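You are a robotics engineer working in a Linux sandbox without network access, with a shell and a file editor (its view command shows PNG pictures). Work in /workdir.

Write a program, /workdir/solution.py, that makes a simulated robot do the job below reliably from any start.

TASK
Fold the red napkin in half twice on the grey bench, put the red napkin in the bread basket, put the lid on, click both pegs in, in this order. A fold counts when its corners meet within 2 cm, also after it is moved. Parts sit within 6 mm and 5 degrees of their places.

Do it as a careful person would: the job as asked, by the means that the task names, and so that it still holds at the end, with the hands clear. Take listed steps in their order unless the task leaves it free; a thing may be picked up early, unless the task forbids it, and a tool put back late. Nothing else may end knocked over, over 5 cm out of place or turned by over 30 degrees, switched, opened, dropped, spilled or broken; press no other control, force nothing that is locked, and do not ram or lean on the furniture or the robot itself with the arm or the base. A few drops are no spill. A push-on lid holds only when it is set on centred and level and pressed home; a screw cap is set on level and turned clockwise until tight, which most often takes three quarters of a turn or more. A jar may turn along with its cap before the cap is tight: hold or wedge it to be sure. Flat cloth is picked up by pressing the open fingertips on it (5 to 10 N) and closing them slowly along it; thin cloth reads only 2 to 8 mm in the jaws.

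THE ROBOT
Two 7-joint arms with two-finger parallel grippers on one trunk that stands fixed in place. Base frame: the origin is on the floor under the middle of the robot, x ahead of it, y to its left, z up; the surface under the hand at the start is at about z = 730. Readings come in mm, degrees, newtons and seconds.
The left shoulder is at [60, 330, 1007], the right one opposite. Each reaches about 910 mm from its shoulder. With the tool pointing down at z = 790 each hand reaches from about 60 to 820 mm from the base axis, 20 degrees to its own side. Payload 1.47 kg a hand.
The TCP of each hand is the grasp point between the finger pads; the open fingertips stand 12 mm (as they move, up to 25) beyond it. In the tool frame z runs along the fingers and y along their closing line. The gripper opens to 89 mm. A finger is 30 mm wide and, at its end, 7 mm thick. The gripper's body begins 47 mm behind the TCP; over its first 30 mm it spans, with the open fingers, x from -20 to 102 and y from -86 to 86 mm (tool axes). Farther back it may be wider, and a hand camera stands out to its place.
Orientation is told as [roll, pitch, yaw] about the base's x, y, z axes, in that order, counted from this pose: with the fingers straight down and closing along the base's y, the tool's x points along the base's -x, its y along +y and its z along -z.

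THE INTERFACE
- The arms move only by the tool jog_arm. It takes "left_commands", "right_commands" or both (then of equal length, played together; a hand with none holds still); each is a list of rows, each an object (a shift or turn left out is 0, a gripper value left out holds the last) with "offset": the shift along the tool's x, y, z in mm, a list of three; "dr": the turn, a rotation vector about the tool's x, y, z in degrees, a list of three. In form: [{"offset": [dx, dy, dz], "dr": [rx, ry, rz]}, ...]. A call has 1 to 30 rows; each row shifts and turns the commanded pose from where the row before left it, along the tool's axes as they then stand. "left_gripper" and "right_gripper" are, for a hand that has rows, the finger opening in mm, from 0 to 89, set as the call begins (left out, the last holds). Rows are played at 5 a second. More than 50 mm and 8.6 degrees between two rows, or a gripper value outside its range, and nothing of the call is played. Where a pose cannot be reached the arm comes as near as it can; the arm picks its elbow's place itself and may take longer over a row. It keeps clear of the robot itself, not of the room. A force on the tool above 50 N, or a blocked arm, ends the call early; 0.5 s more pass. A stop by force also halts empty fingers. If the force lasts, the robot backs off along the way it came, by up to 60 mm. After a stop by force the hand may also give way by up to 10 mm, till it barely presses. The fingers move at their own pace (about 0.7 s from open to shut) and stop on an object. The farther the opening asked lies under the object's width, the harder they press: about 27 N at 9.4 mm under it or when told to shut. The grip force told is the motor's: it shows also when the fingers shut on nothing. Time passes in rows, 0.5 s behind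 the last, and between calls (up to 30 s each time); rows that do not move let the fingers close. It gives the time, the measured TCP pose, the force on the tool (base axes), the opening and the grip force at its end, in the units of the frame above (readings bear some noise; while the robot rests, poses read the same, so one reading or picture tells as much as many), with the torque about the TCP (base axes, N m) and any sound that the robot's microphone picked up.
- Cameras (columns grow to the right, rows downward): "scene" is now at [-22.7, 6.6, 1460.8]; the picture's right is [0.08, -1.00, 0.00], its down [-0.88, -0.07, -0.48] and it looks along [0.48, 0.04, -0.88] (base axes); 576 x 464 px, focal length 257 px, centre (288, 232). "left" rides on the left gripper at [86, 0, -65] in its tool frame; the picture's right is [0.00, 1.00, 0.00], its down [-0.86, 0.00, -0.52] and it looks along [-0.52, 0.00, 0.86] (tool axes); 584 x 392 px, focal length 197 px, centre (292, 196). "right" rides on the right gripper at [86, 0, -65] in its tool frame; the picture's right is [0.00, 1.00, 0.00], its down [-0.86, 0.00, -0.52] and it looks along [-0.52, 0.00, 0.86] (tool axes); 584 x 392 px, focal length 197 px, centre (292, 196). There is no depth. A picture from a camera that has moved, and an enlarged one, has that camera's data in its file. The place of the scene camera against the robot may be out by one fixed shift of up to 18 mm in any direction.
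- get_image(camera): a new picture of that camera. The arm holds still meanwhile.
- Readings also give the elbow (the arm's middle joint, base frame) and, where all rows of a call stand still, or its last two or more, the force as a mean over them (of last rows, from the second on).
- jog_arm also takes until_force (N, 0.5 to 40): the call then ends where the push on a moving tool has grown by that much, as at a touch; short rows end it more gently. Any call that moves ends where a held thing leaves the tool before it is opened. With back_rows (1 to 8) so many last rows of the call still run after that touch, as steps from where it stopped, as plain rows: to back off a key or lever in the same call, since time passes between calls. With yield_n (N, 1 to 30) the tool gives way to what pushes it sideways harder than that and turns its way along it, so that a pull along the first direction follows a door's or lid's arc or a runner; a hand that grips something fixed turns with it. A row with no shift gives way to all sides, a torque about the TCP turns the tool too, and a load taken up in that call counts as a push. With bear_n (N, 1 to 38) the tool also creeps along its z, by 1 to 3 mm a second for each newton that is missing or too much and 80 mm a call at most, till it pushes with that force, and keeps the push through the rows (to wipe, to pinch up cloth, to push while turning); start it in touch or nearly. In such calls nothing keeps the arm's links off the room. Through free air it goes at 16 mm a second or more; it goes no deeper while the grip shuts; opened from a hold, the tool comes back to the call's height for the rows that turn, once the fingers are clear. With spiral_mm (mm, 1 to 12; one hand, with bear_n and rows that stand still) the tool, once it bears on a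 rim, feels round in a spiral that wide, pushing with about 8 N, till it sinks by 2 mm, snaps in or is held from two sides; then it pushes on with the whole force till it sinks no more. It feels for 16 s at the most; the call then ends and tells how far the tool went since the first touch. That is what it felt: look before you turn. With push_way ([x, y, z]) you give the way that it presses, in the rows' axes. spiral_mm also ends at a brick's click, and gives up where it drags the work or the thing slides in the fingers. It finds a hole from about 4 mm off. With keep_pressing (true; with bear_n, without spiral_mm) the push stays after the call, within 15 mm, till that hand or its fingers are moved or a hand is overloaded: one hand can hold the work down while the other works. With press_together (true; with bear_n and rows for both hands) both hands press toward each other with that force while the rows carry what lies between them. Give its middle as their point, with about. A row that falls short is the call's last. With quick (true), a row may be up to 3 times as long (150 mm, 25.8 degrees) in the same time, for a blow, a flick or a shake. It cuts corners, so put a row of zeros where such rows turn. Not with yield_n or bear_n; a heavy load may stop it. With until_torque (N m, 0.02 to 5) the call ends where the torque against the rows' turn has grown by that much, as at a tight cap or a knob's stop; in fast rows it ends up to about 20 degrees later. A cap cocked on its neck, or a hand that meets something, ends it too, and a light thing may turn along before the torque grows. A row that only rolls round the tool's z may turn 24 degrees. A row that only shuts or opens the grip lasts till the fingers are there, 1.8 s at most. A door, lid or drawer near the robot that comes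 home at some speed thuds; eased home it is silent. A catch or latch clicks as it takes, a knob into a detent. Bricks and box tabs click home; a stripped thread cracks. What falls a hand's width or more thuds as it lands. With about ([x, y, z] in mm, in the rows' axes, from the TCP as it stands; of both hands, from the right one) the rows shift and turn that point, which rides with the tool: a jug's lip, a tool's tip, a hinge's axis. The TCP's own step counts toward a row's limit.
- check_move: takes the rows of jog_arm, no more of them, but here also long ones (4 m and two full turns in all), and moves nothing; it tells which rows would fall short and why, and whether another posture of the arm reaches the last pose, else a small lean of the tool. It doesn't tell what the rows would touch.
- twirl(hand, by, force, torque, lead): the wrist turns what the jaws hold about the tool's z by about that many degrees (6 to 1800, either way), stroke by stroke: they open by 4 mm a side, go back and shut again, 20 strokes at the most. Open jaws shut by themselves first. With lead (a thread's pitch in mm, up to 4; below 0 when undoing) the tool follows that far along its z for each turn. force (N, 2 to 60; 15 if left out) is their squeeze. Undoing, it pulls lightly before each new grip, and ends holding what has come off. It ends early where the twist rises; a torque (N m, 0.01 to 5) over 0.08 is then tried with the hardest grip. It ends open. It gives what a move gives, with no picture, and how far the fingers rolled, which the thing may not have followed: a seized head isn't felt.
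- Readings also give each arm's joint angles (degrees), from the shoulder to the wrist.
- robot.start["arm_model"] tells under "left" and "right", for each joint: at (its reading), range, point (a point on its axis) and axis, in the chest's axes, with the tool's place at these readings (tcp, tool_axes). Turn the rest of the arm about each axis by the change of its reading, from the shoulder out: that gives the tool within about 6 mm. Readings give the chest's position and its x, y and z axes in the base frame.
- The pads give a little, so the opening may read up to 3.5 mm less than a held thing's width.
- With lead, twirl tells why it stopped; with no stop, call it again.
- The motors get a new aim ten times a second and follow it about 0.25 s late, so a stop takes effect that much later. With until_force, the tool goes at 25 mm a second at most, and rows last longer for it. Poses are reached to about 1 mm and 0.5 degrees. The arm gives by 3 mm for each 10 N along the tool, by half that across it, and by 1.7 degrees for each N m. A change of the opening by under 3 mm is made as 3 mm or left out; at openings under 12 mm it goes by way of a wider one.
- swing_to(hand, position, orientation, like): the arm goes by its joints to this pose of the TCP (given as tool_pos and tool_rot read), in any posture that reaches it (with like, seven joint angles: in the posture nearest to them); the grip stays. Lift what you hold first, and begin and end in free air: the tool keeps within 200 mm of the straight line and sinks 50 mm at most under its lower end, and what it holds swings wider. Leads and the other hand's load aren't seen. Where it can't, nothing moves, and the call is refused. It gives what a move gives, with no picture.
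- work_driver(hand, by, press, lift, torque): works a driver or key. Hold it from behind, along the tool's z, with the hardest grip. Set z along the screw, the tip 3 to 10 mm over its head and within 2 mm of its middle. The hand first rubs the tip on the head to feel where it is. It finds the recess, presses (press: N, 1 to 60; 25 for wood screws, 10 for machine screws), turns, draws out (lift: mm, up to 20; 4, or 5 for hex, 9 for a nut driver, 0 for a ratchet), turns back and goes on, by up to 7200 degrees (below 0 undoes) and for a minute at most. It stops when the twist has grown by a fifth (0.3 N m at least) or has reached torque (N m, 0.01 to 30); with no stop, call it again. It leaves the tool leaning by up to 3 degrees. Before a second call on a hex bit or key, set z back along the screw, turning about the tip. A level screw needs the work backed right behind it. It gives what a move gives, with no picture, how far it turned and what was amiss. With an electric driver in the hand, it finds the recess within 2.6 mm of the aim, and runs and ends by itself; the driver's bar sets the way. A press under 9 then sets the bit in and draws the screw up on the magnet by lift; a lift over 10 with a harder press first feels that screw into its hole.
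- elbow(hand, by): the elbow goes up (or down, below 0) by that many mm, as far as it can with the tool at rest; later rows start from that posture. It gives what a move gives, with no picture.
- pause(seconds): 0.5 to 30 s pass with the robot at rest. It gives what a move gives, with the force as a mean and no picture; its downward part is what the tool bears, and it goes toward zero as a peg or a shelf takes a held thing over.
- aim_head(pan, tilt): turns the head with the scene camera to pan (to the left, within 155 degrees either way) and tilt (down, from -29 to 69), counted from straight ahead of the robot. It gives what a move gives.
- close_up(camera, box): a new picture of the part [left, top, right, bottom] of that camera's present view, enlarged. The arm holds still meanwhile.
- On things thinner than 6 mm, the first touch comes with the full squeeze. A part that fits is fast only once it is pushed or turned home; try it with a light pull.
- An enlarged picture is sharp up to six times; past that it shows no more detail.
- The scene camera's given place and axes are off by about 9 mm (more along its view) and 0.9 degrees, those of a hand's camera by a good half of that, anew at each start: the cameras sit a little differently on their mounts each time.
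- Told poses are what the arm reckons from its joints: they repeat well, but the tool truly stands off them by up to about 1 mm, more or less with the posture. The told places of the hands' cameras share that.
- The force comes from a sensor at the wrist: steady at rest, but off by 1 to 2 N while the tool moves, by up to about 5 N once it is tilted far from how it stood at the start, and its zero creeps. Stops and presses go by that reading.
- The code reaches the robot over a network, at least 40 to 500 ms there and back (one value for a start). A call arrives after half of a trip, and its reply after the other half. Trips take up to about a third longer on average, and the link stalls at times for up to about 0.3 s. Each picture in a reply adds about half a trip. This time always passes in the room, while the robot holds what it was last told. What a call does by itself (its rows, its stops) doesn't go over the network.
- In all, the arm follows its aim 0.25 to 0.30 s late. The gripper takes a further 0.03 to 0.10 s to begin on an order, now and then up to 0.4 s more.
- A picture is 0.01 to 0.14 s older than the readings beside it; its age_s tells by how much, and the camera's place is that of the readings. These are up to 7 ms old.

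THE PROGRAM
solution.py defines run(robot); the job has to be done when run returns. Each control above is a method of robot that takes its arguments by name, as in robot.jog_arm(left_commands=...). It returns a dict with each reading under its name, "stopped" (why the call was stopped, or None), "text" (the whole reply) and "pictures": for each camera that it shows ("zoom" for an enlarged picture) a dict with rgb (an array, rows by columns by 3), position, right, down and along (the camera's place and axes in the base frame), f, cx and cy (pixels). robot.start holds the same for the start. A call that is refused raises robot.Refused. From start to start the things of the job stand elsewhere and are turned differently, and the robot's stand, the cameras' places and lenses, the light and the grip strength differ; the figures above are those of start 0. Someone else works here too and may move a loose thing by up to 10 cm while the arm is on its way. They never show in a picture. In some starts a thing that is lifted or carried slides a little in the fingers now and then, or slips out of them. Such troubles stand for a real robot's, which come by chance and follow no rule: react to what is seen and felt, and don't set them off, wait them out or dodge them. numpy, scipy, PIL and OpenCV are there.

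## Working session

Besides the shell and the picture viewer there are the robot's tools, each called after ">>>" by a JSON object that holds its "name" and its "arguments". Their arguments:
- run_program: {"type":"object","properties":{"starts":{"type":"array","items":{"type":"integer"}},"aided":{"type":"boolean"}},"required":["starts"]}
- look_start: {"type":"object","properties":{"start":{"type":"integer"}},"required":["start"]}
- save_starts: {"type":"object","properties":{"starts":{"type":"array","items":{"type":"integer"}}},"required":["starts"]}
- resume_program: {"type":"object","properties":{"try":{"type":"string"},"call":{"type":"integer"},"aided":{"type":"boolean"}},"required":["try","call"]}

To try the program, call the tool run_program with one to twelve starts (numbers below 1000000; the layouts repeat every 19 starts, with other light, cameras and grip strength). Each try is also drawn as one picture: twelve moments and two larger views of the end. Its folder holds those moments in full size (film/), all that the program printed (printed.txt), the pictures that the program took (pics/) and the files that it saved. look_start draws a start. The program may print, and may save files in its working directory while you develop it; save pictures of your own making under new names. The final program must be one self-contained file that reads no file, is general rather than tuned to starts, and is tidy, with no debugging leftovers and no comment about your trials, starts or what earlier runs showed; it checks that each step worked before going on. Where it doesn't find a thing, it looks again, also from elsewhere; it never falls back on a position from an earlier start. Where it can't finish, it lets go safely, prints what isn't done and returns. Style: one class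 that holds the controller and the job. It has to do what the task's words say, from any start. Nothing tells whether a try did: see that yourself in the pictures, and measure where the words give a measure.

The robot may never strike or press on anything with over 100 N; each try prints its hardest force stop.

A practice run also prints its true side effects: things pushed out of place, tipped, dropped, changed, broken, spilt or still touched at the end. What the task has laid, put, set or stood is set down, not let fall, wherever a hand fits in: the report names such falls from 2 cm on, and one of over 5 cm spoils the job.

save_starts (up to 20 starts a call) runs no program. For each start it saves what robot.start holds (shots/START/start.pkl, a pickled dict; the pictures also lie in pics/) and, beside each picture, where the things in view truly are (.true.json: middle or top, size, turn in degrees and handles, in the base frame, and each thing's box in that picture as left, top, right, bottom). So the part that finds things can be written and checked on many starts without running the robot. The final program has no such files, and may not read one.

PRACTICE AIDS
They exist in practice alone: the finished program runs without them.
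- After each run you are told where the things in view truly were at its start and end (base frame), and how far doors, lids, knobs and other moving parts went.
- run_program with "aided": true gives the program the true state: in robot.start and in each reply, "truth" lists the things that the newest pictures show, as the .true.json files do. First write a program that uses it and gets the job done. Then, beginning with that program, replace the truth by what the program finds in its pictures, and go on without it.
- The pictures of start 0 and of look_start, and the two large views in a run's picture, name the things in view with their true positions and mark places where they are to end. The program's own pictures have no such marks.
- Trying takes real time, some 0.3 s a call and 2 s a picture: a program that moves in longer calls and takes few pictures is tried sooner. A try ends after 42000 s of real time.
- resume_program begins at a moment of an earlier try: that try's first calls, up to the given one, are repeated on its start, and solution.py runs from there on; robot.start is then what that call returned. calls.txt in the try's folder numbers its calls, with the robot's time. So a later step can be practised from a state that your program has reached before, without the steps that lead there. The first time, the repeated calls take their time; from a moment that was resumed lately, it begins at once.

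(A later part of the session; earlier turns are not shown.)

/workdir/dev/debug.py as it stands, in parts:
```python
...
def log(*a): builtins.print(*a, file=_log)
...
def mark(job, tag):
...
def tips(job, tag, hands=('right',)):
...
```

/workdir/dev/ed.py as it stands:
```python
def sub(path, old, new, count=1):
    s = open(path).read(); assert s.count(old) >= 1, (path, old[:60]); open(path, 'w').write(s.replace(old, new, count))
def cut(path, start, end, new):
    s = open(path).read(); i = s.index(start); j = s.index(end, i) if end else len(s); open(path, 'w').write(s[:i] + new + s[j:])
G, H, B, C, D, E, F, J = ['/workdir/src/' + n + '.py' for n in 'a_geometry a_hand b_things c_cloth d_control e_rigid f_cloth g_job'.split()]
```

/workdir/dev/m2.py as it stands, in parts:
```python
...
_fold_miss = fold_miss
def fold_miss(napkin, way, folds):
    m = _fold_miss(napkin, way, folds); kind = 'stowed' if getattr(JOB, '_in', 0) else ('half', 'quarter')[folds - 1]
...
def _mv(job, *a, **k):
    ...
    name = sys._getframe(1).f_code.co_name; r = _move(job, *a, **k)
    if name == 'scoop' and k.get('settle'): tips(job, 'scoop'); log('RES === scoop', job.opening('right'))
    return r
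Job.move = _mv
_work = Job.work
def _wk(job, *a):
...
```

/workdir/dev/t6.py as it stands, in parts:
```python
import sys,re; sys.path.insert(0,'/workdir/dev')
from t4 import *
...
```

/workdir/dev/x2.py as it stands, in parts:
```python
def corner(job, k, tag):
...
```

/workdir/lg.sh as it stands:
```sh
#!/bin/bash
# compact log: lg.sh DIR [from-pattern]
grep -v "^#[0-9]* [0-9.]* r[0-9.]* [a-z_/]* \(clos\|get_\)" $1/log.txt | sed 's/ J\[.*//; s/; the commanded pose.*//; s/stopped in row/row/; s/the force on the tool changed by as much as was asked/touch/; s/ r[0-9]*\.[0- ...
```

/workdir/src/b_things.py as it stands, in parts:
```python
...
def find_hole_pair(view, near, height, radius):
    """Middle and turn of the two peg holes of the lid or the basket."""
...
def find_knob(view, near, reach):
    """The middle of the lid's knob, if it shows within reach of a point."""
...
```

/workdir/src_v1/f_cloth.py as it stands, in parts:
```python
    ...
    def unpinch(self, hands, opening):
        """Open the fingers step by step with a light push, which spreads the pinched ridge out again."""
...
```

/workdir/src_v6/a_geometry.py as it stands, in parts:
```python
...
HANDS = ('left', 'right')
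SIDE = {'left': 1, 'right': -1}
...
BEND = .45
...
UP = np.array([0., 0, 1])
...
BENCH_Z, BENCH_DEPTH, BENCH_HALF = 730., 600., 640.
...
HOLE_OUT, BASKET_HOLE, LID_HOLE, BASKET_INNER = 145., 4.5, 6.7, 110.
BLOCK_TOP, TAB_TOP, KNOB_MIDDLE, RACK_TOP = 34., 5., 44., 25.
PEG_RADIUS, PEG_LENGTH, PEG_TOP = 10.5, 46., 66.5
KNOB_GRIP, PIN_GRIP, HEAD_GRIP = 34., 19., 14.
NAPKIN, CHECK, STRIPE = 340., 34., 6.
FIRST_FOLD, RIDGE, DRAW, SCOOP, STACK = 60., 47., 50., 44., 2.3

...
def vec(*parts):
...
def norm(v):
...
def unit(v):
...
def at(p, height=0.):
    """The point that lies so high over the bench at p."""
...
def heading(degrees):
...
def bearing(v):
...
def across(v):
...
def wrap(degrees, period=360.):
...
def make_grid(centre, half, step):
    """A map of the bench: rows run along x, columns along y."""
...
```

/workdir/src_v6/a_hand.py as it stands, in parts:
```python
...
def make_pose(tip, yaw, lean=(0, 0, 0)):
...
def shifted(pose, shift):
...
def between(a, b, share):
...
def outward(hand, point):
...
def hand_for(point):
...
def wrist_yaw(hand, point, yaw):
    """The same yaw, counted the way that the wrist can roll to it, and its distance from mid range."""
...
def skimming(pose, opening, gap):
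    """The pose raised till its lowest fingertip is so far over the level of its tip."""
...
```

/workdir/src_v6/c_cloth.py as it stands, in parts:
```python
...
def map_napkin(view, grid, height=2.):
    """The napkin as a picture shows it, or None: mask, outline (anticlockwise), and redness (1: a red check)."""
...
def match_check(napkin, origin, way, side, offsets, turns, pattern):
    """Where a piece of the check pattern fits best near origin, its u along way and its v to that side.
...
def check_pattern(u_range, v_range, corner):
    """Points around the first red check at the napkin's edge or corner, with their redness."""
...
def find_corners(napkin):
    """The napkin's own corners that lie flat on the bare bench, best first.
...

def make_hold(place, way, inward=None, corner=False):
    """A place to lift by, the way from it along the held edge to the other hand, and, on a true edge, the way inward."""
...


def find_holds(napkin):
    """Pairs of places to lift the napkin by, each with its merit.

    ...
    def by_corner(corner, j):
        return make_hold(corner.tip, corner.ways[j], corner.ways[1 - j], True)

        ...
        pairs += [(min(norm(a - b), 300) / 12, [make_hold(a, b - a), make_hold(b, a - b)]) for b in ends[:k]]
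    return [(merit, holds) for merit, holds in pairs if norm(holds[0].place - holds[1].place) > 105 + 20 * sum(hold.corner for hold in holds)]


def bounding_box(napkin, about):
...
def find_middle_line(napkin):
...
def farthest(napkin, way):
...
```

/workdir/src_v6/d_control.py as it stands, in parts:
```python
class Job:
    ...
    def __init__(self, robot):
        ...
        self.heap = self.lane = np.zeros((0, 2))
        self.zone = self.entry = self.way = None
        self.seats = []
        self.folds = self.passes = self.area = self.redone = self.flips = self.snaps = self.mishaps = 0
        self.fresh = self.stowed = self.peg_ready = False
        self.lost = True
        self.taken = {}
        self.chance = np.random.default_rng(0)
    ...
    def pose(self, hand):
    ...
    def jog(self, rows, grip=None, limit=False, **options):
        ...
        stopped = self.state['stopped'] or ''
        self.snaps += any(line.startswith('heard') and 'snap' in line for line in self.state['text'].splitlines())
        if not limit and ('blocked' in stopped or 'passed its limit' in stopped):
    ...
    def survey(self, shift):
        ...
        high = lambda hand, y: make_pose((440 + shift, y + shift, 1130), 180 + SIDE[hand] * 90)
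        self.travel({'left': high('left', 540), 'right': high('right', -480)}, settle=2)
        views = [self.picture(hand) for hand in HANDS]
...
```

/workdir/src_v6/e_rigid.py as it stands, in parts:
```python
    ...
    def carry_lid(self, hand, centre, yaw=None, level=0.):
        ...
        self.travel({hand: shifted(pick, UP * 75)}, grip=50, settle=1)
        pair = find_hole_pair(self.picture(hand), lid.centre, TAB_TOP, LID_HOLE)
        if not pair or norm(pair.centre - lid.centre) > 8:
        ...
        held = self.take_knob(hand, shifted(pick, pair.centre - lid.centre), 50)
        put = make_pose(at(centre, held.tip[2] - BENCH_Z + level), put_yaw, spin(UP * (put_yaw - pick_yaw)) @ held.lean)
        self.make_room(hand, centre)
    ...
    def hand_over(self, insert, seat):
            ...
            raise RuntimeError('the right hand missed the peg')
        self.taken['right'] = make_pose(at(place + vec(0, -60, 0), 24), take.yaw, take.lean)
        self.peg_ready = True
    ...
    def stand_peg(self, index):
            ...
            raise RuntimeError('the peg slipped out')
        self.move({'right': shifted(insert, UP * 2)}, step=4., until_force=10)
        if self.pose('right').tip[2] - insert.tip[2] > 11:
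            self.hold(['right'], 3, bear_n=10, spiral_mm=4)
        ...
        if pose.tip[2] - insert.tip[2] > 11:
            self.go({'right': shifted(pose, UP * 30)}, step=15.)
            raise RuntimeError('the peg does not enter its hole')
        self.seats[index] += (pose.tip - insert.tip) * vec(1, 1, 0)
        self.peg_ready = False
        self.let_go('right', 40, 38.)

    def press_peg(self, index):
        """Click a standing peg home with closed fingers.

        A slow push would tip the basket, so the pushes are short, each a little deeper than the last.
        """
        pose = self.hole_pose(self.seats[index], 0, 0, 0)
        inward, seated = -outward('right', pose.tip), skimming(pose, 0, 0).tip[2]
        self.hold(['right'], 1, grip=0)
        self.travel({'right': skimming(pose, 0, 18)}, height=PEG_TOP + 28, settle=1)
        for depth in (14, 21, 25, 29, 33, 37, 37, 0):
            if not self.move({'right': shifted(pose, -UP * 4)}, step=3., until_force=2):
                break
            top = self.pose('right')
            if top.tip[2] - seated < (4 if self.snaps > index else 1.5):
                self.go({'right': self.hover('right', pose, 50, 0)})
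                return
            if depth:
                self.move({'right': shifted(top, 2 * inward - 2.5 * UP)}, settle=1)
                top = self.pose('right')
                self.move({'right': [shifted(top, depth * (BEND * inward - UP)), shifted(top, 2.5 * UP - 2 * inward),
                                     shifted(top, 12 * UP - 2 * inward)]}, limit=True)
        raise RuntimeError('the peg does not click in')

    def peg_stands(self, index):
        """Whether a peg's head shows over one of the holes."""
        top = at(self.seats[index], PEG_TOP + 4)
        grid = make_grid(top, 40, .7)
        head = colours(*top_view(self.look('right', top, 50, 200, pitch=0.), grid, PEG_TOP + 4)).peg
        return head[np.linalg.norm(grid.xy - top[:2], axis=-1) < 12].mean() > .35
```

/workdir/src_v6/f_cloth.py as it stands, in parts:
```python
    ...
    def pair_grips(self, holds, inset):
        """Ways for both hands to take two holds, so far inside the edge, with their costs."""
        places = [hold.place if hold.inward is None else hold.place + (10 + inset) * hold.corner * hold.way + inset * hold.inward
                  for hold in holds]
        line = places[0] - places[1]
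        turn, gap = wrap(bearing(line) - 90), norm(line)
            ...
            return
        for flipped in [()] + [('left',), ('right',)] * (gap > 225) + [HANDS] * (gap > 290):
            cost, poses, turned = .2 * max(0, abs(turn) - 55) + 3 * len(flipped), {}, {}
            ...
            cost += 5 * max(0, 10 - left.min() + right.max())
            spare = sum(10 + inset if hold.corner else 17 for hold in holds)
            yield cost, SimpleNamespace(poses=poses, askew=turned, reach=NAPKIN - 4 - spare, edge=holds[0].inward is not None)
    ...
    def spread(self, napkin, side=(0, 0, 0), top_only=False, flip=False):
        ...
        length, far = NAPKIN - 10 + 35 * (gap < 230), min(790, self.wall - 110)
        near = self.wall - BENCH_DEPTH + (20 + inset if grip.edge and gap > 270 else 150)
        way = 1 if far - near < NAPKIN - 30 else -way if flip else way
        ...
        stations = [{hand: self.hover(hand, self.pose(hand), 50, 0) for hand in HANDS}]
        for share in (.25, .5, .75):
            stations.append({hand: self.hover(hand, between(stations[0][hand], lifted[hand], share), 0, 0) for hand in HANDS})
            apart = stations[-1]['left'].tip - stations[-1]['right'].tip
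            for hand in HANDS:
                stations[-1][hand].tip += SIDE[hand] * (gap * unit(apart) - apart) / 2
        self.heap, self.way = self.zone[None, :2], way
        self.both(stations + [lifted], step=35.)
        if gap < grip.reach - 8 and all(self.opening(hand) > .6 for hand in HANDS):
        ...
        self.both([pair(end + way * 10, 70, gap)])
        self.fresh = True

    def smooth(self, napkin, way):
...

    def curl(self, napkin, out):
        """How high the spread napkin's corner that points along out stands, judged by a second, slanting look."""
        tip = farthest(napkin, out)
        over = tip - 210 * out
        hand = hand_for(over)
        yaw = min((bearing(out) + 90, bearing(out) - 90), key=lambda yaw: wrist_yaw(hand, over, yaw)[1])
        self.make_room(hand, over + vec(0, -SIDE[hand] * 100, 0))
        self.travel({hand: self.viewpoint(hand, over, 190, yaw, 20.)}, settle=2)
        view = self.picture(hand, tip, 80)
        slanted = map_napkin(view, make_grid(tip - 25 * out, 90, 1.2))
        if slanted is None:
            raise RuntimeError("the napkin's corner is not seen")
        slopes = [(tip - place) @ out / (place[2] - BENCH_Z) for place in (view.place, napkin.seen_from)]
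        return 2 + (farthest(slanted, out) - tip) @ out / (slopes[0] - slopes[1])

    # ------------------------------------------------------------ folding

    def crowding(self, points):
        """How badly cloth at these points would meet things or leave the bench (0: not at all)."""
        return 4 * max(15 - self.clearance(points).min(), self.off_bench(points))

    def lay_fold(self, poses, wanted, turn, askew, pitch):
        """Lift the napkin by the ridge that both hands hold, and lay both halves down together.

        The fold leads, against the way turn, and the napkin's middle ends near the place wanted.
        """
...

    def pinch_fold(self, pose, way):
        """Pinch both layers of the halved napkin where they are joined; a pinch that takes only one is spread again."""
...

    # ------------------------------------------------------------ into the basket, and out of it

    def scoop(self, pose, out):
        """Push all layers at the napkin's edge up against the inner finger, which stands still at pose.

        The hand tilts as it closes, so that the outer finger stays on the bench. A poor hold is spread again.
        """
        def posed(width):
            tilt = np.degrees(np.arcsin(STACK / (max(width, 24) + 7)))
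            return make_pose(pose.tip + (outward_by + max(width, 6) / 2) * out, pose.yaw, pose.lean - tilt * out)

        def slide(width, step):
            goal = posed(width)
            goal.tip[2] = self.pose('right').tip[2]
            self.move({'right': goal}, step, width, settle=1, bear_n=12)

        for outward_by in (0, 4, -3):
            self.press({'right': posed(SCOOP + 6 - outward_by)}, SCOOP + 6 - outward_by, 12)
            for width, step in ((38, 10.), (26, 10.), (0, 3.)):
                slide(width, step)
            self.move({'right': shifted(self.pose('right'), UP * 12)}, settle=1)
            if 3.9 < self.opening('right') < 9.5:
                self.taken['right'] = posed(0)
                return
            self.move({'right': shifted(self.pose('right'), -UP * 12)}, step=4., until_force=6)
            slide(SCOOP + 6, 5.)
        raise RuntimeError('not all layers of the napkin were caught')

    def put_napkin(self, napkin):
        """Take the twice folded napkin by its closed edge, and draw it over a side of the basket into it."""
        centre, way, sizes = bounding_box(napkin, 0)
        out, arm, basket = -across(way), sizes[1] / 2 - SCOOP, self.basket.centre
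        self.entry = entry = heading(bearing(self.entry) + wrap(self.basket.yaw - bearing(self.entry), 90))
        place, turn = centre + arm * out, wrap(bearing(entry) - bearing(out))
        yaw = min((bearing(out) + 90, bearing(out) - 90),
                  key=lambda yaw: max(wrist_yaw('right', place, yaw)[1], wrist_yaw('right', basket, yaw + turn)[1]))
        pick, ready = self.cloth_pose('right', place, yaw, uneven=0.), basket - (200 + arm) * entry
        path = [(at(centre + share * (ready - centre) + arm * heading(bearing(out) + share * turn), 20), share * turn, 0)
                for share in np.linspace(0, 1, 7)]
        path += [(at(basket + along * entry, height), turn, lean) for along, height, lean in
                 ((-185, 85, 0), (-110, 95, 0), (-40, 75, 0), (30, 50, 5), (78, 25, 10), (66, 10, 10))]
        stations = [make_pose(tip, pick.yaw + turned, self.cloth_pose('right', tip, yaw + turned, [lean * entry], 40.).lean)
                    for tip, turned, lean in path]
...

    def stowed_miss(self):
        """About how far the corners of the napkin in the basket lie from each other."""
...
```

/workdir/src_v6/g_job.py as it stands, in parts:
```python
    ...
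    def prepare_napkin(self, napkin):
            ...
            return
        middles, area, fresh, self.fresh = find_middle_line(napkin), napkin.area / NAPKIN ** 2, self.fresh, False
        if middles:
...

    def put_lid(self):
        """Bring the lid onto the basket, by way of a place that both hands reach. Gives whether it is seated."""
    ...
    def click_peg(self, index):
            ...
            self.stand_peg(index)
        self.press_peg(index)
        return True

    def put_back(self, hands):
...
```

```bash
cd /workdir; cat > /tmp/e1.py <<'EOF'
import sys; sys.path.insert(0,'/workdir/dev')
from ed import *
# 1 lid check
cut(E, "        pair = find_hole_pair(self.picture(hand), lid.centre, TAB_TOP, LID_HOLE)", "        put = make_pose(at(centre, held.tip", '''        view = self.picture(hand)
        pair = find_hole_pair(view, lid.centre, TAB_TOP, LID_HOLE)
        seen = pair.centre if pair else find_knob(view, lid.centre, 40)
        if seen is None or norm(at(seen) - lid.centre) > 10:
            raise RuntimeError('the lid is no longer where it was')
        held = self.take_knob(hand, shifted(pick, (pair or lid).centre - lid.centre), 50)
''')
# 2 survey
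sub(D, "high('right', -480)", "high('right', -400)")
# 3 spread stations
cut(F, "        for share in (.25, .5, .75):", "        self.heap, self.way = self.zone", '''        for share in (.25, .5, .75):
            poses = {hand: between(stations[0][hand], lifted[hand], share) for hand in HANDS}
            apart = poses['left'].tip - poses['right'].tip
            poses = {hand: shifted(pose, SIDE[hand] * (gap * unit(apart) - apart) / 2) for hand, pose in poses.items()}
            back = max((self.hover(hand, pose, 0, 0).tip - pose.tip for hand, pose in poses.items()), key=norm)
            stations.append({hand: self.hover(hand, shifted(pose, back), 0, 0) for hand, pose in poses.items()})
''')
# 4 limp corners
cut(C, "def make_hold(", "def find_holds(", '''def make_hold(place, way, inward=None, margin=0.):
    """A place to lift by and the way from it along the held edge to the other hand.

    On a true edge it has the way inward, and at a corner the margin that the fingers keep from it.
    """
    return SimpleNamespace(place=at(place), way=unit(at(way) - at((0, 0))), inward=inward, margin=margin)


''')
sub(C, "return make_hold(corner.tip, corner.ways[j], corner.ways[1 - j], True)", "return make_hold(corner.tip, corner.ways[j], corner.ways[1 - j], LIMP_MARGIN if sum(corner.cream) == 1 else 20.)")
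sub(C, "> 105 + 20 * sum(hold.corner for hold in holds)]", "> 105 + sum(hold.margin for hold in holds)]")
sub(G, "FIRST_FOLD, RIDGE, DRAW, SCOOP, STACK = 60., 47., 50., 44., 2.3", "FIRST_FOLD, RIDGE, DRAW, SCOOP, ARCH, STACK, LIMP_MARGIN = 60., 47., 50., 66., 46., 2.3, 48.")
cut(F, "        places = [hold.place if hold.inward is None", "        line = places[0] - places[1]", '''        margins = [hold.margin and max(hold.margin, 10 + inset) for hold in holds]
        places = [hold.place if hold.inward is None else hold.place + margin * hold.way + inset * hold.inward
                  for hold, margin in zip(holds, margins)]
''')
sub(F, "[HANDS] * (gap > 290)", "[HANDS] * (gap > 262)")
sub(F, "spare = sum(10 + inset if hold.corner else 17 for hold in holds)", "spare = sum(margin or 17 for margin in margins)")
sub(F, "if grip.edge and gap > 270 else 150", "if grip.edge and gap > 250 else 150")
# 6 curl
cut(F, "    def curl(self, napkin, out):", "    # ------------------------------------------------------------ folding", '''    def curl(self, napkin, out):
        """How far the spread napkin's corner that points along out is curled up and in, judged from aslant and from above."""
        tip, looks = farthest(napkin, out), []
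        hand = hand_for(tip - 105 * out)
        yaw = min((bearing(out) + 90, bearing(out) - 90), key=lambda yaw: wrist_yaw(hand, tip - 105 * out, yaw)[1])
        for over, pitch in ((tip - 210 * out, 20.), (tip - 20 * out, 10.)):
            self.make_room(hand, over + vec(0, -SIDE[hand] * 100, 0))
            self.travel({hand: self.viewpoint(hand, over, 190, yaw, pitch)}, settle=2)
            looks.append(map_napkin(self.picture(hand, tip - 25 * out, 95), make_grid(tip - 40 * out, 110, 1.2)))
        if not all(looks):
            raise RuntimeError("the napkin's corner is not seen")
        slanted, upright = ((tip - look.seen_from) @ out / (look.seen_from[2] - BENCH_Z) for look in looks)
        height = (farthest(looks[0], out) - farthest(looks[1], out)) @ out / (slanted - upright)
        return float(np.hypot(2 + height, max(0, corner_lack(looks[1], out) + height * upright - 2)))

    def plough(self, corner, out):
        """Skim the napkin with closed fingers, out over a corner that lies folded back on it."""
        hand = hand_for(corner)
        yaw = min((bearing(out) + 90, bearing(out) - 90), key=lambda yaw: wrist_yaw(hand, corner, yaw)[1])
        first, last = (skimming(self.aim(hand, corner + along * out, yaw), 0, 4.5) for along in (-70, 10))
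        self.make_room(hand, corner)
        self.travel({hand: shifted(first, UP * 20)}, grip=0, height=90.)
        self.go({hand: [first, last, self.hover(hand, last, 50, 0)]}, step=8.)

''')
cut(C, "def fold_miss(", "def fold_miss(", '''def corner_lack(napkin, out):
    """How far a limp corner that points along out falls short of where its checks would have it."""
    tip = farthest(napkin, out)
    origin = match_check(napkin, tip, heading(bearing(out) + 135), 1, [np.arange(-22, 11, 1.)] * 2, range(-8, 9, 2),
                         check_pattern((18, 76), (18, 76), False))[1]
    return (origin - tip) @ out + STRIPE * np.sqrt(.5)


def find_dog_ear(napkin):
    """If a corner of the spread napkin is folded back: the place where it belongs and the way out to it."""
    centre, ahead, sizes = bounding_box(napkin, 0)
    corners = [centre + (u * sizes[0] * ahead + v * sizes[1] * across(ahead)) / 2 for u in (-1, 1) for v in (-1, 1)]
    good = [corner.tip for corner in find_corners(napkin) if corner.fit > .74]
    ears = [corner for corner in corners if all(norm(corner - tip) > 25 for tip in good)]
    return (ears[0], unit(ears[0] - centre)) if ears and napkin.area > .95 * NAPKIN ** 2 else None


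''')
# 7 fold 2
cut(F, "    def pinch_fold(self, pose, way):", "    # ------------------------------------------------------------ into the basket", '''    def unpinch(self, height):
        """Set down the ridge that the right hand holds so high, and spread it again."""
        self.move({'right': shifted(self.pose('right'), -UP * height)}, step=4., until_force=6)
        self.hold(['right'], 2, bear_n=10)
        self.hold(['right'], 4, grip=RIDGE, bear_n=10)

    def pinch_fold(self, pose, way):
        """Pinch both layers of the halved napkin where they are joined; a pinch that takes only one is spread again."""
        for outward_by in (0, 2, -3):
            self.pinch({'right': shifted(pose, -outward_by * way)}, RIDGE, 12)
            if self.opening('right') > 2.6:
                return
            self.unpinch(12)
        raise RuntimeError('only one layer of the napkin was caught')

    def fold_again(self, napkin):
        """Fold the halved napkin across its middle.

        A pinch takes both layers only where they are joined. So the right hand pinches the fold and draws it
        aside, which raises a ridge in both layers, and the left hand follows astride its open end and closes on it.
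        """
        centre, way, _ = bounding_box(napkin, FIRST_FOLD)
        u, v = (napkin.outline - centre[:2]) @ way[:2], (napkin.outline - centre[:2]) @ across(way)[:2]
        fold, rim = (np.median(u[(abs(v) < 40) & (side * u > 0)]) for side in (-1, 1))
        askew = dict.fromkeys(HANDS, 0)
        poses = self.ridge_poses(centre + (rim - 25) * way, centre + (fold + 17) * way, askew)
        self.make_room('right', poses['right'].tip)
        self.pinch_fold(poses['right'], way)
        raised = {'left': skimming(poses['left'], 0, 10),
                  'right': make_pose(poses['right'].tip + UP * 15, poses['right'].yaw, poses['right'].lean - 8 * way)}
        self.travel({'left': shifted(raised['left'], UP * 30)}, grip=RIDGE, height=90.)
        self.go({hand: [pose, shifted(pose, -DRAW * way)] for hand, pose in raised.items()}, step=10., settle=1)
        self.hold(['left'], 1, grip=0)
        poses = {hand: shifted(pose, -DRAW * way) for hand, pose in poses.items()}
        if not 2. < self.opening('left') < 8:
            self.let_go('left', RIDGE)
            self.unpinch(15)
            raise RuntimeError('the ridge in the napkin was missed')
        self.taken.update(poses)
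        self.lay_fold(poses, self.zone + vec(85, 0, 0), 0, askew, 40)

''')
# 8 scoop
cut(F, "    def scoop(self, pose, out):", "    def stowed_miss(self):", '''    def scoop(self, pose, out):
        """Push the napkin's edge in till all layers arch up, and close on that arch at pose.

        Meanwhile the inner finger stands still on the napkin, and the hand tilts so that the outer one is on the bench.
        """
        def tilted(width):
            tilt = np.degrees(np.arcsin(STACK / (width + 7)))
            return make_pose(pose.tip + (width - ARCH) / 2 * out, pose.yaw, pose.lean - tilt * out)

        self.press({'right': tilted(SCOOP + 6)}, SCOOP + 6, 12)
        for width in (ARCH + 14, ARCH):
            goal = tilted(width)
            goal.tip[2] = self.pose('right').tip[2]
            self.move({'right': goal}, 10., width, settle=1, bear_n=12)
        self.move({'right': skimming(pose, ARCH, 5.7)}, settle=1)
        self.hold(['right'], 1, grip=0)
        self.taken['right'] = pose
        self.move({'right': shifted(self.pose('right'), UP * 12)}, settle=1)
        if not 3.5 < self.opening('right') < 9.5:
            self.unpinch(14)
            raise RuntimeError('not all layers of the napkin were caught')

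    def put_napkin(self, napkin):
        """Take the twice folded napkin by its closed edge, and draw it over a side of the basket into it."""
        centre, way, sizes = bounding_box(napkin, 0)
        out, arm, basket = -across(way), sizes[1] / 2 - SCOOP + ARCH / 2, self.basket.centre
        self.entry = entry = heading(bearing(self.entry) + wrap(self.basket.yaw - bearing(self.entry), 90))
        place, turn = centre + arm * out, wrap(bearing(entry) - bearing(out))
        yaw = min((bearing(out) + 90, bearing(out) - 90),
                  key=lambda yaw: max(wrist_yaw('right', place, yaw)[1], wrist_yaw('right', basket, yaw + turn)[1]))
        pick, ready = self.cloth_pose('right', place, yaw, uneven=0.), basket - (200 + arm) * entry
        path = [(at(centre + share * (ready - centre) + arm * heading(bearing(out) + share * turn), 20), share * turn, 0)
                for share in np.linspace(0, 1, 7)]
        path += [(at(basket + along * entry, height), turn, lean) for along, height, lean in
                 ((-185, 85, 0), (-110, 95, 0), (-40, 75, 0), (25, 50, 5), (68, 25, 10), (56, 10, 10))]
        stations = [make_pose(tip, pick.yaw + turned, self.cloth_pose('right', tip, yaw + turned, [lean * entry], 40.).lean)
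                    for tip, turned, lean in path]
        self.make_room('right', place)
        self.scoop(pick, out)
        self.heap = basket[None, :2]
        self.go({'right': stations}, step=22.)
        self.let_go('right', 40, 90.)

''')
# prepare
cut(J, "        middles, area, fresh, self.fresh = find_middle_line", "    def put_lid(self):", '''        middles, ear, area = find_middle_line(napkin), find_dog_ear(napkin), napkin.area / NAPKIN ** 2
        last, self.last = self.last, None
        if middles:
            top = unit(middles['left'].way + across(middles['left'].way))
            curled = next((out for out, most in ((top, 9), (-top, 11)) if self.curl(napkin, out) > most + 1.5 * self.flips), None)
            if curled is None:
                self.fold_once(middles)
                self.folds, self.passes, self.area, self.way = 1, 0, .5, None
            else:
                self.flips += 1
                self.spread(napkin, -curled, flip=True)
        elif last == 'spread' and area > .6:
            self.smooth(napkin, -self.way)
        elif ear and last == 'plough':
            self.spread(napkin, -ear[1], flip=True)
        elif ear:
            self.plough(*ear)
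        else:
            before, self.area = self.area, area
            self.spread(napkin, top_only=area < min(.7, before + .06))

''')
sub(F, "        self.fresh = True\n", "        self.last = 'spread'\n")
sub(F, "self.hover(hand, last, 50, 0)]}, step=8.)\n", "self.hover(hand, last, 50, 0)]}, step=8.)\n        self.last = 'plough'\n")
sub(D, "self.zone = self.entry = self.way = None", "self.zone = self.entry = self.way = self.last = None")
sub(D, "self.fresh = self.stowed = self.peg_ready = False", "self.stowed = self.peg_ready = False")
# 9 pegs
sub(E, '''            self.go({'right': shifted(pose, UP * 30)}, step=15.)
            raise RuntimeError('the peg does not enter its hole')
        self.seats[index] += (pose.tip - insert.tip) * vec(1, 1, 0)
        self.peg_ready = False
''', '''            self.go({'right': shifted(pose, UP * 30)}, step=15.)
            raise RuntimeError('the peg does not enter its hole')
        self.seats[index] += (pose.tip - insert.tip) * vec(1, 1, 0)
''')
sub(E, '''        self.move({'right': shifted(insert, UP * 2)}, step=4., until_force=10)
''', '''        self.peg_ready = False
        self.move({'right': shifted(insert, UP * 2)}, step=4., until_force=10)
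''')
EOF
python3 /tmp/e1.py; grep -n "fresh" src/*.py dev/m2.py; grep -n "heard" runs/112_start44/log.txt | cut -c1-200; ./lg.sh runs/112_start44 200 | sed -n '/RES part True min 31/,$p' | grep -v "survey\|recover\|examine\|locate" | head -120
```

```text
dev/m2.py:31:    nap = _view_napkin(job); keep(job, 'p%d' % job.passes + 's' * (not job.fresh) if not job.folds else 'f%d' % job.folds); return nap
662:      > heard: snap
RES part True min 31
#189 409.4 stand_peg/fetch_peg/take_peg/travel left=15 leftG=26.0 l [641.5 322. 759.8] y-180 l[ 2. -0.] F[-0.6, 0.2, -0.2] o25.7/0
#190 411.2 click_peg/stand_peg/fetch_peg/take_peg left=5 until_force=8 l [642.2 321.5 732.2] y-180 l[2. 0.] F[-0.5, 0.0, 0.0] o25.7/0
#191 412.6 stand_peg/fetch_peg/take_peg/hold left=1 leftG=0.0 l [642.5 321.5 732.5] y-180 l[2. 0.] F[-0.6, 0.0, 0.0] o8.1/28
#192 414.6 click_peg/stand_peg/hand_over/travel left=17 right=17 leftG=0.0 rightG=40.0 l [582.1 261.8 804.9] y-156 l[ 1. -12.] F[-0.6, 0.1, -0.2] o0.0/23 r [ 452.8 -144.5 1003.4] y114 l[0. 3.] F[-0.5,
RES PRINT Trying again: something slipped out of a hand
RES PRINT Trying again: the lid or the basket is not seen
#209 443.1 look/make_room/rest/travel left=9 l [ 399.7 440.7 1009.9] y-90 F[-0.4, 0.1, -0.4] o58.1/0
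#210 446.6 click_peg/peg_stands/look/travel right=14 r [535.2 -78.3 909.5] y90 F[-0.2, 0.7, -0.1] o75.6/0
#212 450.0 look/make_room/rest/travel right=11 r [ 399.7 -440.4 1011.9] y90 F[-0.5, 0.6, 0.0] o75.6/0
#215 455.6 fetch_peg/lay_peg/take_peg/travel left=5 leftG=44.0 l [557. 273.5 765.9] y-107 F[-0.7, 0.3, -0.5] o44.0/0
#216 457.5 stand_peg/fetch_peg/lay_peg/take_peg left=5 until_force=8 l [558.5 272.1 738.7] y-107 F[-0.5, -0.1, -0.4] o44.0/0
#217 458.9 fetch_peg/lay_peg/take_peg/hold left=1 leftG=0.0 l [558.3 272.2 738.3] y-107 F[-0.3, 0.0, -0.1] o20.8/27
#218 461.4 click_peg/stand_peg/fetch_peg/lay_peg left=8 l [546.5 234.7 764.1] y-107 l[14. 43.] F[-0.4, -0.5, -0.4] o20.8/28
#219 463.9 click_peg/stand_peg/fetch_peg/lay_peg left=7 until_force=3 l [544.7 235.1 740.8] y-107 l[13. 43.] F[-0.5, -0.1, 0.0] o20.8/28 > row 7 (left hand): touch
#220 465.1 fetch_peg/lay_peg/let_go/hold left=1 leftG=44.0 l [544.6 235.1 740.8] y-107 l[13. 43.] F[-0.5, 0.0, 0.2] o43.5/0
#221 466.7 stand_peg/fetch_peg/lay_peg/let_go left=4 l [544.3 235.8 800.1] y-107 l[13. 43.] F[-0.8, -0.1, 0.1] o43.5/0
#226 478.6 stand_peg/fetch_peg/take_peg/travel left=28 leftG=26.0 l [533.5 191.8 760.2] y74 F[-0.7, 0.2, 0.2] o25.7/0
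#227 480.5 click_peg/stand_peg/fetch_peg/take_peg left=5 until_force=8 l [534.5 193.7 731.3] y74 F[-0.6, 0.2, -0.2] o25.7/0
#228 481.8 stand_peg/fetch_peg/take_peg/hold left=1 leftG=0.0 l [534.4 193.9 731.4] y74 F[-0.5, 0.2, -0.1] o7.6/27
#229 485.4 click_peg/stand_peg/hand_over/travel left=29 right=29 leftG=0.0 rightG=40.0 l [506.2 150.8 805.3] y165 l[ 0. -21.] F[-0.3, 0.6, -0.4] o0.0/23 r [ 432.4 -215.6 947.4] y132 l[-0. 20.] F[-0.8,
RES PRINT Trying again: something slipped out of a hand
#238 502.3 look/make_room/rest/travel left=10 l [ 399.4 440.5 1008.9] y-90 F[-0.7, 0.2, -0.7] o40.0/0
#239 506.0 click_peg/peg_stands/look/travel right=15 r [535.4 -78.6 909.5] y90 F[-0.3, 0.3, -0.2] o57.5/0
#241 509.3 look/make_room/rest/travel right=11 r [ 400.5 -440.3 1012. ] y90 F[0.0, 0.5, -0.4] o57.5/0
#244 520.0 stand_peg/fetch_peg/take_peg/travel left=29 leftG=26.0 l [459. 105.4 759.2] y68 F[-0.4, 0.7, -0.1] o25.9/0
#245 521.8 click_peg/stand_peg/fetch_peg/take_peg left=5 until_force=8 l [459.7 104.2 731.9] y67 F[-0.7, 0.2, -0.2] o25.9/0
#246 523.2 stand_peg/fetch_peg/take_peg/hold left=1 leftG=0.0 l [459.7 104.2 732. ] y67 F[-0.4, 0.3, -0.5] o8.1/28
#247 527.2 click_peg/stand_peg/hand_over/travel left=29 right=29 leftG=0.0 rightG=40.0 l [466.3 102.3 805.5] y167 l[ -0. -22.] F[-0.4, 0.6, 0.0] o0.0/23 r [ 434.3 -202.1 943.2] y134 l[ 0. 22.] F[-1.0,
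RES PRINT Trying again: something slipped out of a hand
RES PRINT Trying again: the lid or the basket is not seen
#266 564.4 look/make_room/rest/travel left=9 l [ 400.6 440.5 1009. ] y-90 F[-0.4, -0.1, -0.5] o58.1/0
#267 567.9 click_peg/peg_stands/look/travel right=14 r [535.3 -78.6 909.5] y90 F[-0.3, 0.7, -0.1] o75.6/0
#269 571.1 look/make_room/rest/travel right=11 r [ 398.6 -440.4 1010.5] y90 F[-0.2, 0.8, -0.6] o75.6/0
#272 582.7 stand_peg/fetch_peg/take_peg/travel left=30 leftG=26.0 l [368.9 40.6 811.2] y38 F[-0.5, 0.5, -0.4] o25.9/0
#273 583.8 stand_peg/fetch_peg/take_peg/travel left=2 leftG=26.0 l [369.2 40.1 760.7] y38 F[-0.5, 0.2, -0.4] o25.9/0
#274 585.7 click_peg/stand_peg/fetch_peg/take_peg left=5 until_force=8 l [369.8 41.4 731.7] y38 F[-0.8, 0.4, -0.5] o25.9/0
#275 587.0 stand_peg/fetch_peg/take_peg/hold left=1 leftG=0.0 l [369.8 41.5 731.6] y38 F[-0.7, 0.3, -0.3] o8.1/28
#276 593.9 click_peg/stand_peg/hand_over/travel left=30 right=30 leftG=0.0 rightG=40.0 l [466.5 96.2 805. ] y-105 l[ 0. -42.] F[-0.5, 0.6, -0.7] o7.6/28 r [466.9 12.3 883.2] y174 l[ 0. 42.] F[-1.6, 2.
#277 595.3 click_peg/stand_peg/hand_over/travel left=3 right=3 leftG=0.0 rightG=40.0 l [473. 100.6 804.6] y-90 l[ 0. -45.] F[-0.5, 1.1, -1.0] o7.6/28 r [472.4 44.3 873.7] y180 l[ 0. 45.] F[-2.0, 2.5, 
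#278 596.5 click_peg/stand_peg/hand_over left=2 right=2 l [473. 100.9 805.1] y-90 l[ -0. -45.] F[-0.5, 0.9, -1.0] o7.6/27 r [469.1 71.5 846.7] y-180 l[-0. 45.] F[-1.8, 2.7, -0.1] o39.7/0
#279 598.2 click_peg/stand_peg/hand_over right=4 until_force=6 r [471.1 86.5 831.3] y-180 l[-0. 45.] F[-1.9, 2.5, 0.0] o39.7/0
#280 599.6 click_peg/stand_peg/hand_over/hold right=1 rightG=0.0 r [470.9 86.7 831.5] y-180 l[ 0. 45.] F[-2.0, 2.8, 0.2] o20.8/28
#281 600.9 click_peg/stand_peg/hand_over/hold left=1 leftG=40.0 l [473. 100.8 805.2] y-90 l[ -0. -45.] F[-0.5, 0.8, -0.9] o40.5/0
#282 602.5 click_peg/stand_peg/hand_over left=4 l [472.7 142. 847.2] y-90 l[ -0. -45.] F[-0.3, 0.6, -0.8] o40.5/0
#283 605.2 look/make_room/rest/travel left=10 l [ 399.7 441. 1008.7] y-90 F[-0.4, 0.1, -0.5] o40.5/0
#284 609.0 click_peg/stand_peg/look/travel right=15 r [507.2 -83.3 875.2] y109 F[0.1, 0.8, -0.2] o20.8/28
#286 615.5 click_peg/stand_peg/look/travel right=27 r [ 563.2 -245.6 874.3] y-71 F[-0.1, 0.8, -0.4] o20.8/28
#288 622.5 click_peg/stand_peg/travel right=30 r [ 535.8 -163.2 841.8] y61 F[-0.5, 0.7, -0.3] o20.8/27
#289 623.9 click_peg/stand_peg/travel right=3 r [ 535.7 -160.4 814.2] y53 F[0.0, 0.5, -0.2] o20.8/28
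#290 626.2 click_peg/stand_peg right=8 until_force=10 r [ 536.4 -160.5 788.7] y54 F[-2.8, -0.1, 9.0] o20.8/28
#291 627.8 click_peg/stand_peg/let_go/hold right=1 rightG=40.0 r [ 536.4 -160.4 788.7] y54 F[0.0, 0.9, 0.0] o39.7/0
#292 629.0 click_peg/stand_peg/let_go right=2 r [ 534.3 -160.8 822.3] y53 F[-0.3, 0.4, -0.4] o39.7/0
#293 630.3 click_peg/press_peg/hold right=1 rightG=0.0 r [ 535.2 -160.6 822.3] y53 F[-0.4, 0.9, -0.1] o0.0/23
#294 631.9 click_peg/press_peg/travel right=4 r [ 535.3 -163. 814.4] y53 F[-0.1, 0.9, 0.1] o0.0/23
#295 634.0 click_peg/press_peg right=8 until_force=2 r [ 534.5 -162.1 802.2] y53 F[-0.2, 0.6, 0.1] o0.0/22 > row 6 (right hand): touch
#296 635.2 click_peg/press_peg right=2 r [ 533.7 -162.4 801.9] y53 F[0.8, 1.5, 2.6] o0.0/22
#297 636.5 click_peg/press_peg right=3 r [ 534. -162.2 811.5] y53 F[0.0, 0.8, -0.2] o0.0/23 > heard: snap
#298 638.7 click_peg/press_peg right=7 until_force=2 r [ 534.1 -162.5 797.5] y53 F[-0.1, 0.4, 0.4] o0.0/23 > row 7 (right hand): touch
#299 639.9 click_peg/press_peg right=2 r [ 534.7 -163.5 846.9] y53 F[-0.3, 0.9, -0.2] o0.0/23
MARK part299 call 299 t 639.9
RES part True min 40
#300 642.2 click_peg/ease_arms/straighten left=4 l [ 380.1 330.7 1079.8] y-90 F[-0.6, 0.5, -0.5] o40.5/0
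#301 647.9 click_peg/ease_arms/straighten swin hand=left position=[380.0, 330.0, 1105.0] orientation=[0, 0, 200] like=[5, -10, 0, 120, 0, 70, 0] l [ 380.1 329.8 1079.9] y-160 F[-0.4, 0.2, -0.6] o40.5/
#304 656.5 stand_peg/fetch_peg/take_peg/travel left=20 leftG=26.0 l [594.8 460.8 759.1] y138 F[-0.4, 0.2, -0.3] o26.5/0
#305 658.7 click_peg/stand_peg/fetch_peg/take_peg left=5 until_force=8 l [596.4 461.3 731.4] y138 F[-0.4, 0.6, -0.2] o26.5/0
#306 659.8 stand_peg/fetch_peg/take_peg/hold left=1 leftG=0.0 l [595.8 460.9 731.3] y138 F[-0.7, 0.4, -0.3] o7.6/28
#307 664.8 click_peg/stand_peg/hand_over/travel left=21 right=21 leftG=0.0 rightG=40.0 l [473.2 100. 804.9] y-90 l[ 0. -45.] F[-0.6, 0.9, -0.9] o7.6/28 r [471.3 44.8 873. ] y180 l[ 0. 45.] F[-1.8, 2.6
#308 665.9 click_peg/stand_peg/hand_over left=2 right=2 l [473.6 100.5 804.5] y-90 l[ 0. -45.] F[-0.5, 0.7, -0.5] o7.6/28 r [468.9 72. 846.9] y180 l[-0. 45.] F[-2.0, 2.6, -0.1] o40.0/0
#309 667.5 click_peg/stand_peg/hand_over right=4 until_force=6 r [470.7 86.3 831.1] y180 l[ 0. 45.] F[-2.1, 2.6, 0.0] o40.0/0
#310 668.9 click_peg/stand_peg/hand_over/hold right=1 rightG=0.0 r [470.7 86.2 831.5] y180 l[ 0. 45.] F[-2.1, 2.4, 0.4] o20.8/28
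#311 670.2 click_peg/stand_peg/hand_over/hold left=1 leftG=40.0 l [473.6 100.3 804.4] y-90 l[ 0. -45.] F[-0.4, 0.7, -0.6] o39.2/0
#312 672.0 click_peg/stand_peg/hand_over left=5 l [472.9 142.9 847.5] y-90 l[ -0. -45.] F[-0.4, 1.1, -0.8] o39.2/0
#313 674.7 look/make_room/rest/travel left=10 l [ 399.7 440.3 1011. ] y-90 F[-0.6, 0.1, -0.4] o39.7/0
#314 678.9 click_peg/stand_peg/look/travel right=17 r [ 341.3 -480.1 876.4] y-102 F[0.1, 0.8, -0.4] o20.5/28
#316 685.4 click_peg/stand_peg/look/travel right=27 r [ 376.4 -309.7 873.9] y78 F[-0.2, 0.6, -0.2] o20.5/28
#318 691.0 click_peg/stand_peg/travel right=23 r [ 355.2 -397.3 812.3] y-128 F[-0.7, 0.7, -0.1] o20.5/28
#319 692.8 click_peg/stand_peg right=7 until_force=10 r [ 356.5 -396.1 801.4] y-128 F[-0.2, 0.9, -0.1] o20.5/28 > row 5 (right hand): touch
#320 710.1 click_peg/stand_peg/hold right=3 bear_n=10 spiral_mm=4 r [ 355.9 -401.1 795.9] y-128 l[ 1. -0.] F[3.5, 0.2, 7.1][-0.2, -0.3, 0.01] o20.8/28 > the right tool went since the first touch: [-1.
#321 711.5 click_peg/stand_peg right=3 r [ 351.3 -399.6 820.7] y-128 F[-0.4, 0.5, -0.6] o20.8/28
RES PRINT Trying again: the peg does not enter its hole
RES PRINT Trying again: the lid or the basket is not seen
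#338 742.1 click_peg/stand_peg/look/travel right=11 r [ 375.6 -310.5 874.6] y78 F[-0.3, 0.7, -0.3] o20.5/28
#340 748.7 click_peg/stand_peg/look/travel right=27 r [ 339.3 -477.7 874.6] y-103 F[0.0, 0.8, -0.2] o20.5/28
#342 751.0 click_peg/stand_peg/travel right=6 r [ 355.4 -404.8 812.4] y-126 F[-0.4, 0.6, -0.1] o20.5/28
#343 752.6 click_peg/stand_peg right=7 until_force=10 r [ 355.4 -404.8 805.3] y-126 F[-0.2, 0.3, -0.1] o20.5/28 > row 5 (right hand): touch
#344 770.0 click_peg/stand_peg/hold right=3 bear_n=10 spiral_mm=4 r [ 352.8 -408.1 794.6] y-126 l[ 1. -0.] F[2.0, -3.6, 7.8][-0.21, -0.18, 0.01] o20.8/28 > the right tool went since the first touch: [
#345 771.4 click_peg/stand_peg right=3 r [ 348.1 -405.1 819.9] y-126 F[-0.3, 0.6, -0.2] o20.8/28
RES PRINT Trying again: the peg does not enter its hole
#354 789.5 click_peg/stand_peg/look/travel right=11 r [ 377.4 -318.4 875.3] y76 F[-0.4, 0.8, -0.2] o20.8/28
#356 796.0 click_peg/stand_peg/look/travel right=27 r [ 337.2 -487.2 875. ] y-104 F[-0.3, 0.6, 0.2] o20.8/27
#358 798.3 click_peg/stand_peg/travel right=6 r [ 346.8 -423.8 811.9] y-124 F[-0.5, 0.5, -0.1] o20.8/27
#359 800.4 click_peg/stand_peg right=7 until_force=10 r [ 349.1 -424.4 786.7] y-124 F[-1.3, -1.0, 5.0] o20.8/28
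#360 802.2 click_peg/stand_peg/let_go/hold right=1 rightG=40.0 r [ 348.9 -424.3 786.5] y-124 F[-0.1, 0.9, 0.2] o39.7/0
#361 803.4 click_peg/stand_peg/let_go right=2 r [ 348.5 -424.1 823.3] y-124 F[-0.2, 0.7, -0.2] o39.7/0
#362 804.7 click_peg/press_peg/hold right=1 rightG=0.0 r [ 348.6 -423.7 823.2] y-124 F[-0.1, 0.5, -0.3] o0.0/24
#363 806.3 click_peg/press_peg/travel right=4 r [ 350.7 -422. 814.2] y-124 F[0.1, 0.8, -0.2] o0.0/23
#364 808.6 click_peg/press_peg right=8 until_force=2 r [ 351. -421.6 797.8] y-124 F[0.1, 0.7, 0.2] o0.0/22 > row 8 (right hand): touch
#365 809.7 click_peg/press_peg right=2 r [ 350.4 -422. 845.8] y-124 F[-0.2, 0.8, -0.6] o0.0/23
MARK part365 call 365 t 809.7
RES part True min 50
#366 814.7 rest/travel left=21 right=21 l [ 399.4 439.7 1009.5] y-90 F[-0.5, 0.5, -0.5] o88.8/0 r [ 400.5 -439.4 1009.8] y90 F[-0.5, 0.9, -0.1] o0.0/22
RES PRINT The job is done.
```

```bash
cd /workdir; cat > /tmp/e2.py <<'EOF'
import sys; sys.path.insert(0,'/workdir/dev')
from ed import *
cut(E, "    def press_peg(self, index):", "    def peg_stands(self, index):", '''    def press_peg(self, index):
        """Press a standing peg with closed fingers. Gives by how much it is higher than a seated one in the end.

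        A slow push would tip the basket, so the pushes are short, each a little deeper than the last.
        """
        pose = self.hole_pose(self.seats[index], 0, 0, 0)
        inward, seated, proud = -outward('right', pose.tip), skimming(pose, 0, 0).tip[2], np.inf
        self.hold(['right'], 1, grip=0)
        self.travel({'right': skimming(pose, 0, 18)}, height=PEG_TOP + 28, settle=1)
        for depth in (14, 21, 25, 29, 33, 37, 37, 0):
            touched = self.move({'right': shifted(pose, -UP * 4)}, step=3., until_force=2)
            top = self.pose('right')
            proud = top.tip[2] - seated if touched else np.inf
            if not (touched and depth) or proud < (4 if self.snapped else 1.5):
                break
            self.move({'right': shifted(top, 2 * inward - 2.5 * UP)}, settle=1)
            top = self.pose('right')
            self.move({'right': [shifted(top, depth * (BEND * inward - UP)), shifted(top, 2.5 * UP - 2 * inward),
                                 shifted(top, 12 * UP - 2 * inward)]}, limit=True)
        self.go({'right': self.hover('right', pose, 50, 0)})
        return proud

    def pull_peg(self, index):
        """Try a standing peg with a light pull. Gives whether it is fast; a loose one comes out and stays in the hand."""
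        pose = self.hole_pose(self.seats[index], 3, 3 - HEAD_GRIP, 50)
        self.travel({'right': shifted(pose, UP * 32)}, grip=50, height=PEG_TOP + 20, settle=3)
        idle = self.force('right')[2]
        self.move({'right': pose}, step=5., until_force=6)
        self.hold(['right'], 1, grip=0)
        held = self.pose('right')
        self.move({'right': shifted(held, UP * 22)}, step=6., settle=3)
        if self.force('right')[2] > idle - .9:
            self.taken['right'] = self.peg_home
            return False
        self.move({'right': held}, step=6., settle=1)
        self.let_go('right', 50, 38.)
        return True

''')
sub(E, "        self.taken['right'] = make_pose(at(place + vec(0, -60, 0), 24), take.yaw, take.lean)", "        self.taken['right'] = self.peg_home = make_pose(at(place + vec(0, -60, 0), 24), take.yaw, take.lean)")
sub(E, "        self.peg_ready = False\n        self.move({'right': shifted(insert, UP * 2)}", "        self.peg_ready = self.snapped = False\n        self.move({'right': shifted(insert, UP * 2)}")
sub(J, '''        self.press_peg(index)
        return True
''', '''        proud = self.press_peg(index)
        if not (self.snapped and proud < 4 or self.pull_peg(index) and proud < 2):
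            raise RuntimeError('the peg does not click in')
        self.snapped = False
        return True
''')
sub(D, "        self.snaps += any(", "        self.snapped |= any(")
sub(D, "self.redone = self.flips = self.snaps = self.mishaps = 0", "self.redone = self.flips = self.mishaps = 0")
sub(D, "self.stowed = self.peg_ready = False", "self.stowed = self.peg_ready = self.snapped = False")
sub(D, "self.zone = self.entry = self.way = self.last = None", "self.zone = self.entry = self.way = self.last = self.peg_home = None")
sub('/workdir/dev/m2.py', "'s' * (not job.fresh)", "{'spread': '', 'plough': 'g', None: 's'}[job.last]")
sub('/workdir/dev/m2.py', "    if name == 'scoop' and k.get('settle'): tips(job, 'scoop'); log('RES === scoop', job.opening('right'))", "    if name == 'scoop' and k == {'settle': 1}:\n        tips(job, 'scoop'); log('RES === scoop', job.opening('right'))")
sub('/workdir/dev/m2.py', "_work = Job.work", '''_plough = Job.plough
def _pl(job, *a):
    log('RES PLOUGH'); mark(job, 'ear%d' % job.robot.n); return _plough(job, *a)
Job.plough = _pl
_work = Job.work''')
sub('/workdir/dev/debug.py', "'_hd', ", "'_hd', '_pl', ")
EOF
python3 /tmp/e2.py; ls runs/112_start39/*.pkl runs/112_start40/*.pkl; grep "RES p\|MARK" runs/112_start39/log.txt | head -20 | cut -c1-150; cat dev/looks.py; cat dev/zoomc.py; cat dev/lib.py
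```

```text
runs/112_start39/looks.pkl
runs/112_start39/state_flat79.pkl
runs/112_start40/looks.pkl
runs/112_start40/state_flat105.pkl
runs/112_start40/state_flat107.pkl
runs/112_start40/state_half124.pkl
runs/112_start40/state_half152.pkl
RES p0s call 19 t 32 sides 107 50 192 178 diag 120 196 open 0.26 top 70.0
RES p0s call 30 t 54 sides 107 50 192 178 diag 120 196 open 0.26 top 70.0
RES p0s call 41 t 74 sides 107 50 192 178 diag 120 196 open 0.26 top 70.0
RES p1 call 53 t 103 sides 309 180 316 280 diag 378 392 open 0.65 top 29.0
RES p1s call 60 t 117 sides 311 264 320 324 diag 423 437 open 0.84 top 22.0
RES p2 call 72 t 146 sides 326 334 334 328 diag 470 463 open 0.97 top 17.0
RES p2s call 79 t 161 sides 333 335 335 342 diag 482 468 open 0.98 top 13.0
MARK flat79 call 79 t 160.8
RES p3 call 96 t 203 sides 307 331 342 343 diag 485 450 open 0.99 top 17.0
RES p3s call 103 t 216 sides 308 331 341 343 diag 485 449 open 1.0 top 17.0
RES p4 call 115 t 242 sides 300 328 330 330 diag 473 436 open 0.97 top 17.0
RES p4s call 122 t 256 sides 305 326 335 330 diag 477 438 open 0.97 top 17.0
RES p5 call 134 t 286 sides 306 318 324 334 diag 472 432 open 0.98 top 18.0
RES p5s call 141 t 300 sides 304 334 332 337 diag 484 439 open 0.99 top 17.0
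RES p6 call 156 t 338 sides 292 333 336 332 diag 476 436 open 1.0 top 17.0
RES p6s call 163 t 353 sides 303 332 337 332 diag 483 437 open 1.0 top 17.0
RES p7 call 176 t 386 sides 306 329 328 334 diag 482 433 open 0.97 top 18.0
RES p7s call 186 t 410 sides 305 335 330 336 diag 485 436 open 0.99 top 17.0
RES p8 call 201 t 447 sides 290 333 335 330 diag 472 437 open 0.98 top 17.0
RES p8s call 208 t 461 sides 300 331 338 329 diag 478 438 open 0.99 top 17.0
import sys; sys.path.insert(0,'/workdir/dev')
from cv import *
def load(d):
    try: L=pickle.load(open(d+'/looks.pkl','rb'))
    except FileNotFoundError: return []
    for e in L: e['view'].rgb=cv2.imdecode(e['view'].rgb,1)[:,:,::-1].copy()
    return L
def pic(e,tag,half=235,s=.55):
    c=e['truth']['centre'] if e['truth'] else e['zone']; g=make_grid(c,half,1.2); nap=map_napkin(e['view'],g)
    return draw(e['view'],g,nap,e['truth'],tag+' '+e['tag'],e.get('spots'),s)
if __name__=='__main__':
    run=sys.argv[1]; ims=[]; cols=int(sys.argv[2]); s=float(sys.argv[3])
    for st in sys.argv[4:]:
        L=load(f'runs/{run}_start{st}'); L=[e for k,e in enumerate(L) if e['tag'][0]=='p' and (k+1==len(L) or L[k+1]['tag']!=e['tag'])]
        row=[pic(e,st,s=s) for e in L][:cols]; ims+=row+[np.zeros((4,4,3),np.uint8)]*(cols-len(row))
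    sheet(ims,cols)
# zoomc.py RUN HALF SCALE COLS start:index:corner ...
import sys; sys.path.insert(0,'/workdir/dev')
from looks import *
run=sys.argv[1]; half=float(sys.argv[2]); s=float(sys.argv[3]); ims=[]
for a in sys.argv[5:]:
    st,tag,n,c=a.split(':'); e=[e for e in load(f'runs/{run}_start{st}') if e['tag']==tag][int(n)]
    g=make_grid(np.array(e['truth']['own_corners'][int(c)]),half,.3); ims.append(draw(e['view'],g,None,e['truth'],a,None,s))
sheet(ims,int(sys.argv[4]))
import sys,pickle,json,glob,time; sys.path.insert(0,'/workdir/dev')
from dat import *
for _f in sorted(glob.glob('/workdir/src/[a-c]_*.py')): exec(open(_f).read())
show=lambda im:np.ascontiguousarray(np.clip(im[::-1,::-1],0,255).astype(np.uint8))
np.set_printoptions(suppress=True,linewidth=200)
```

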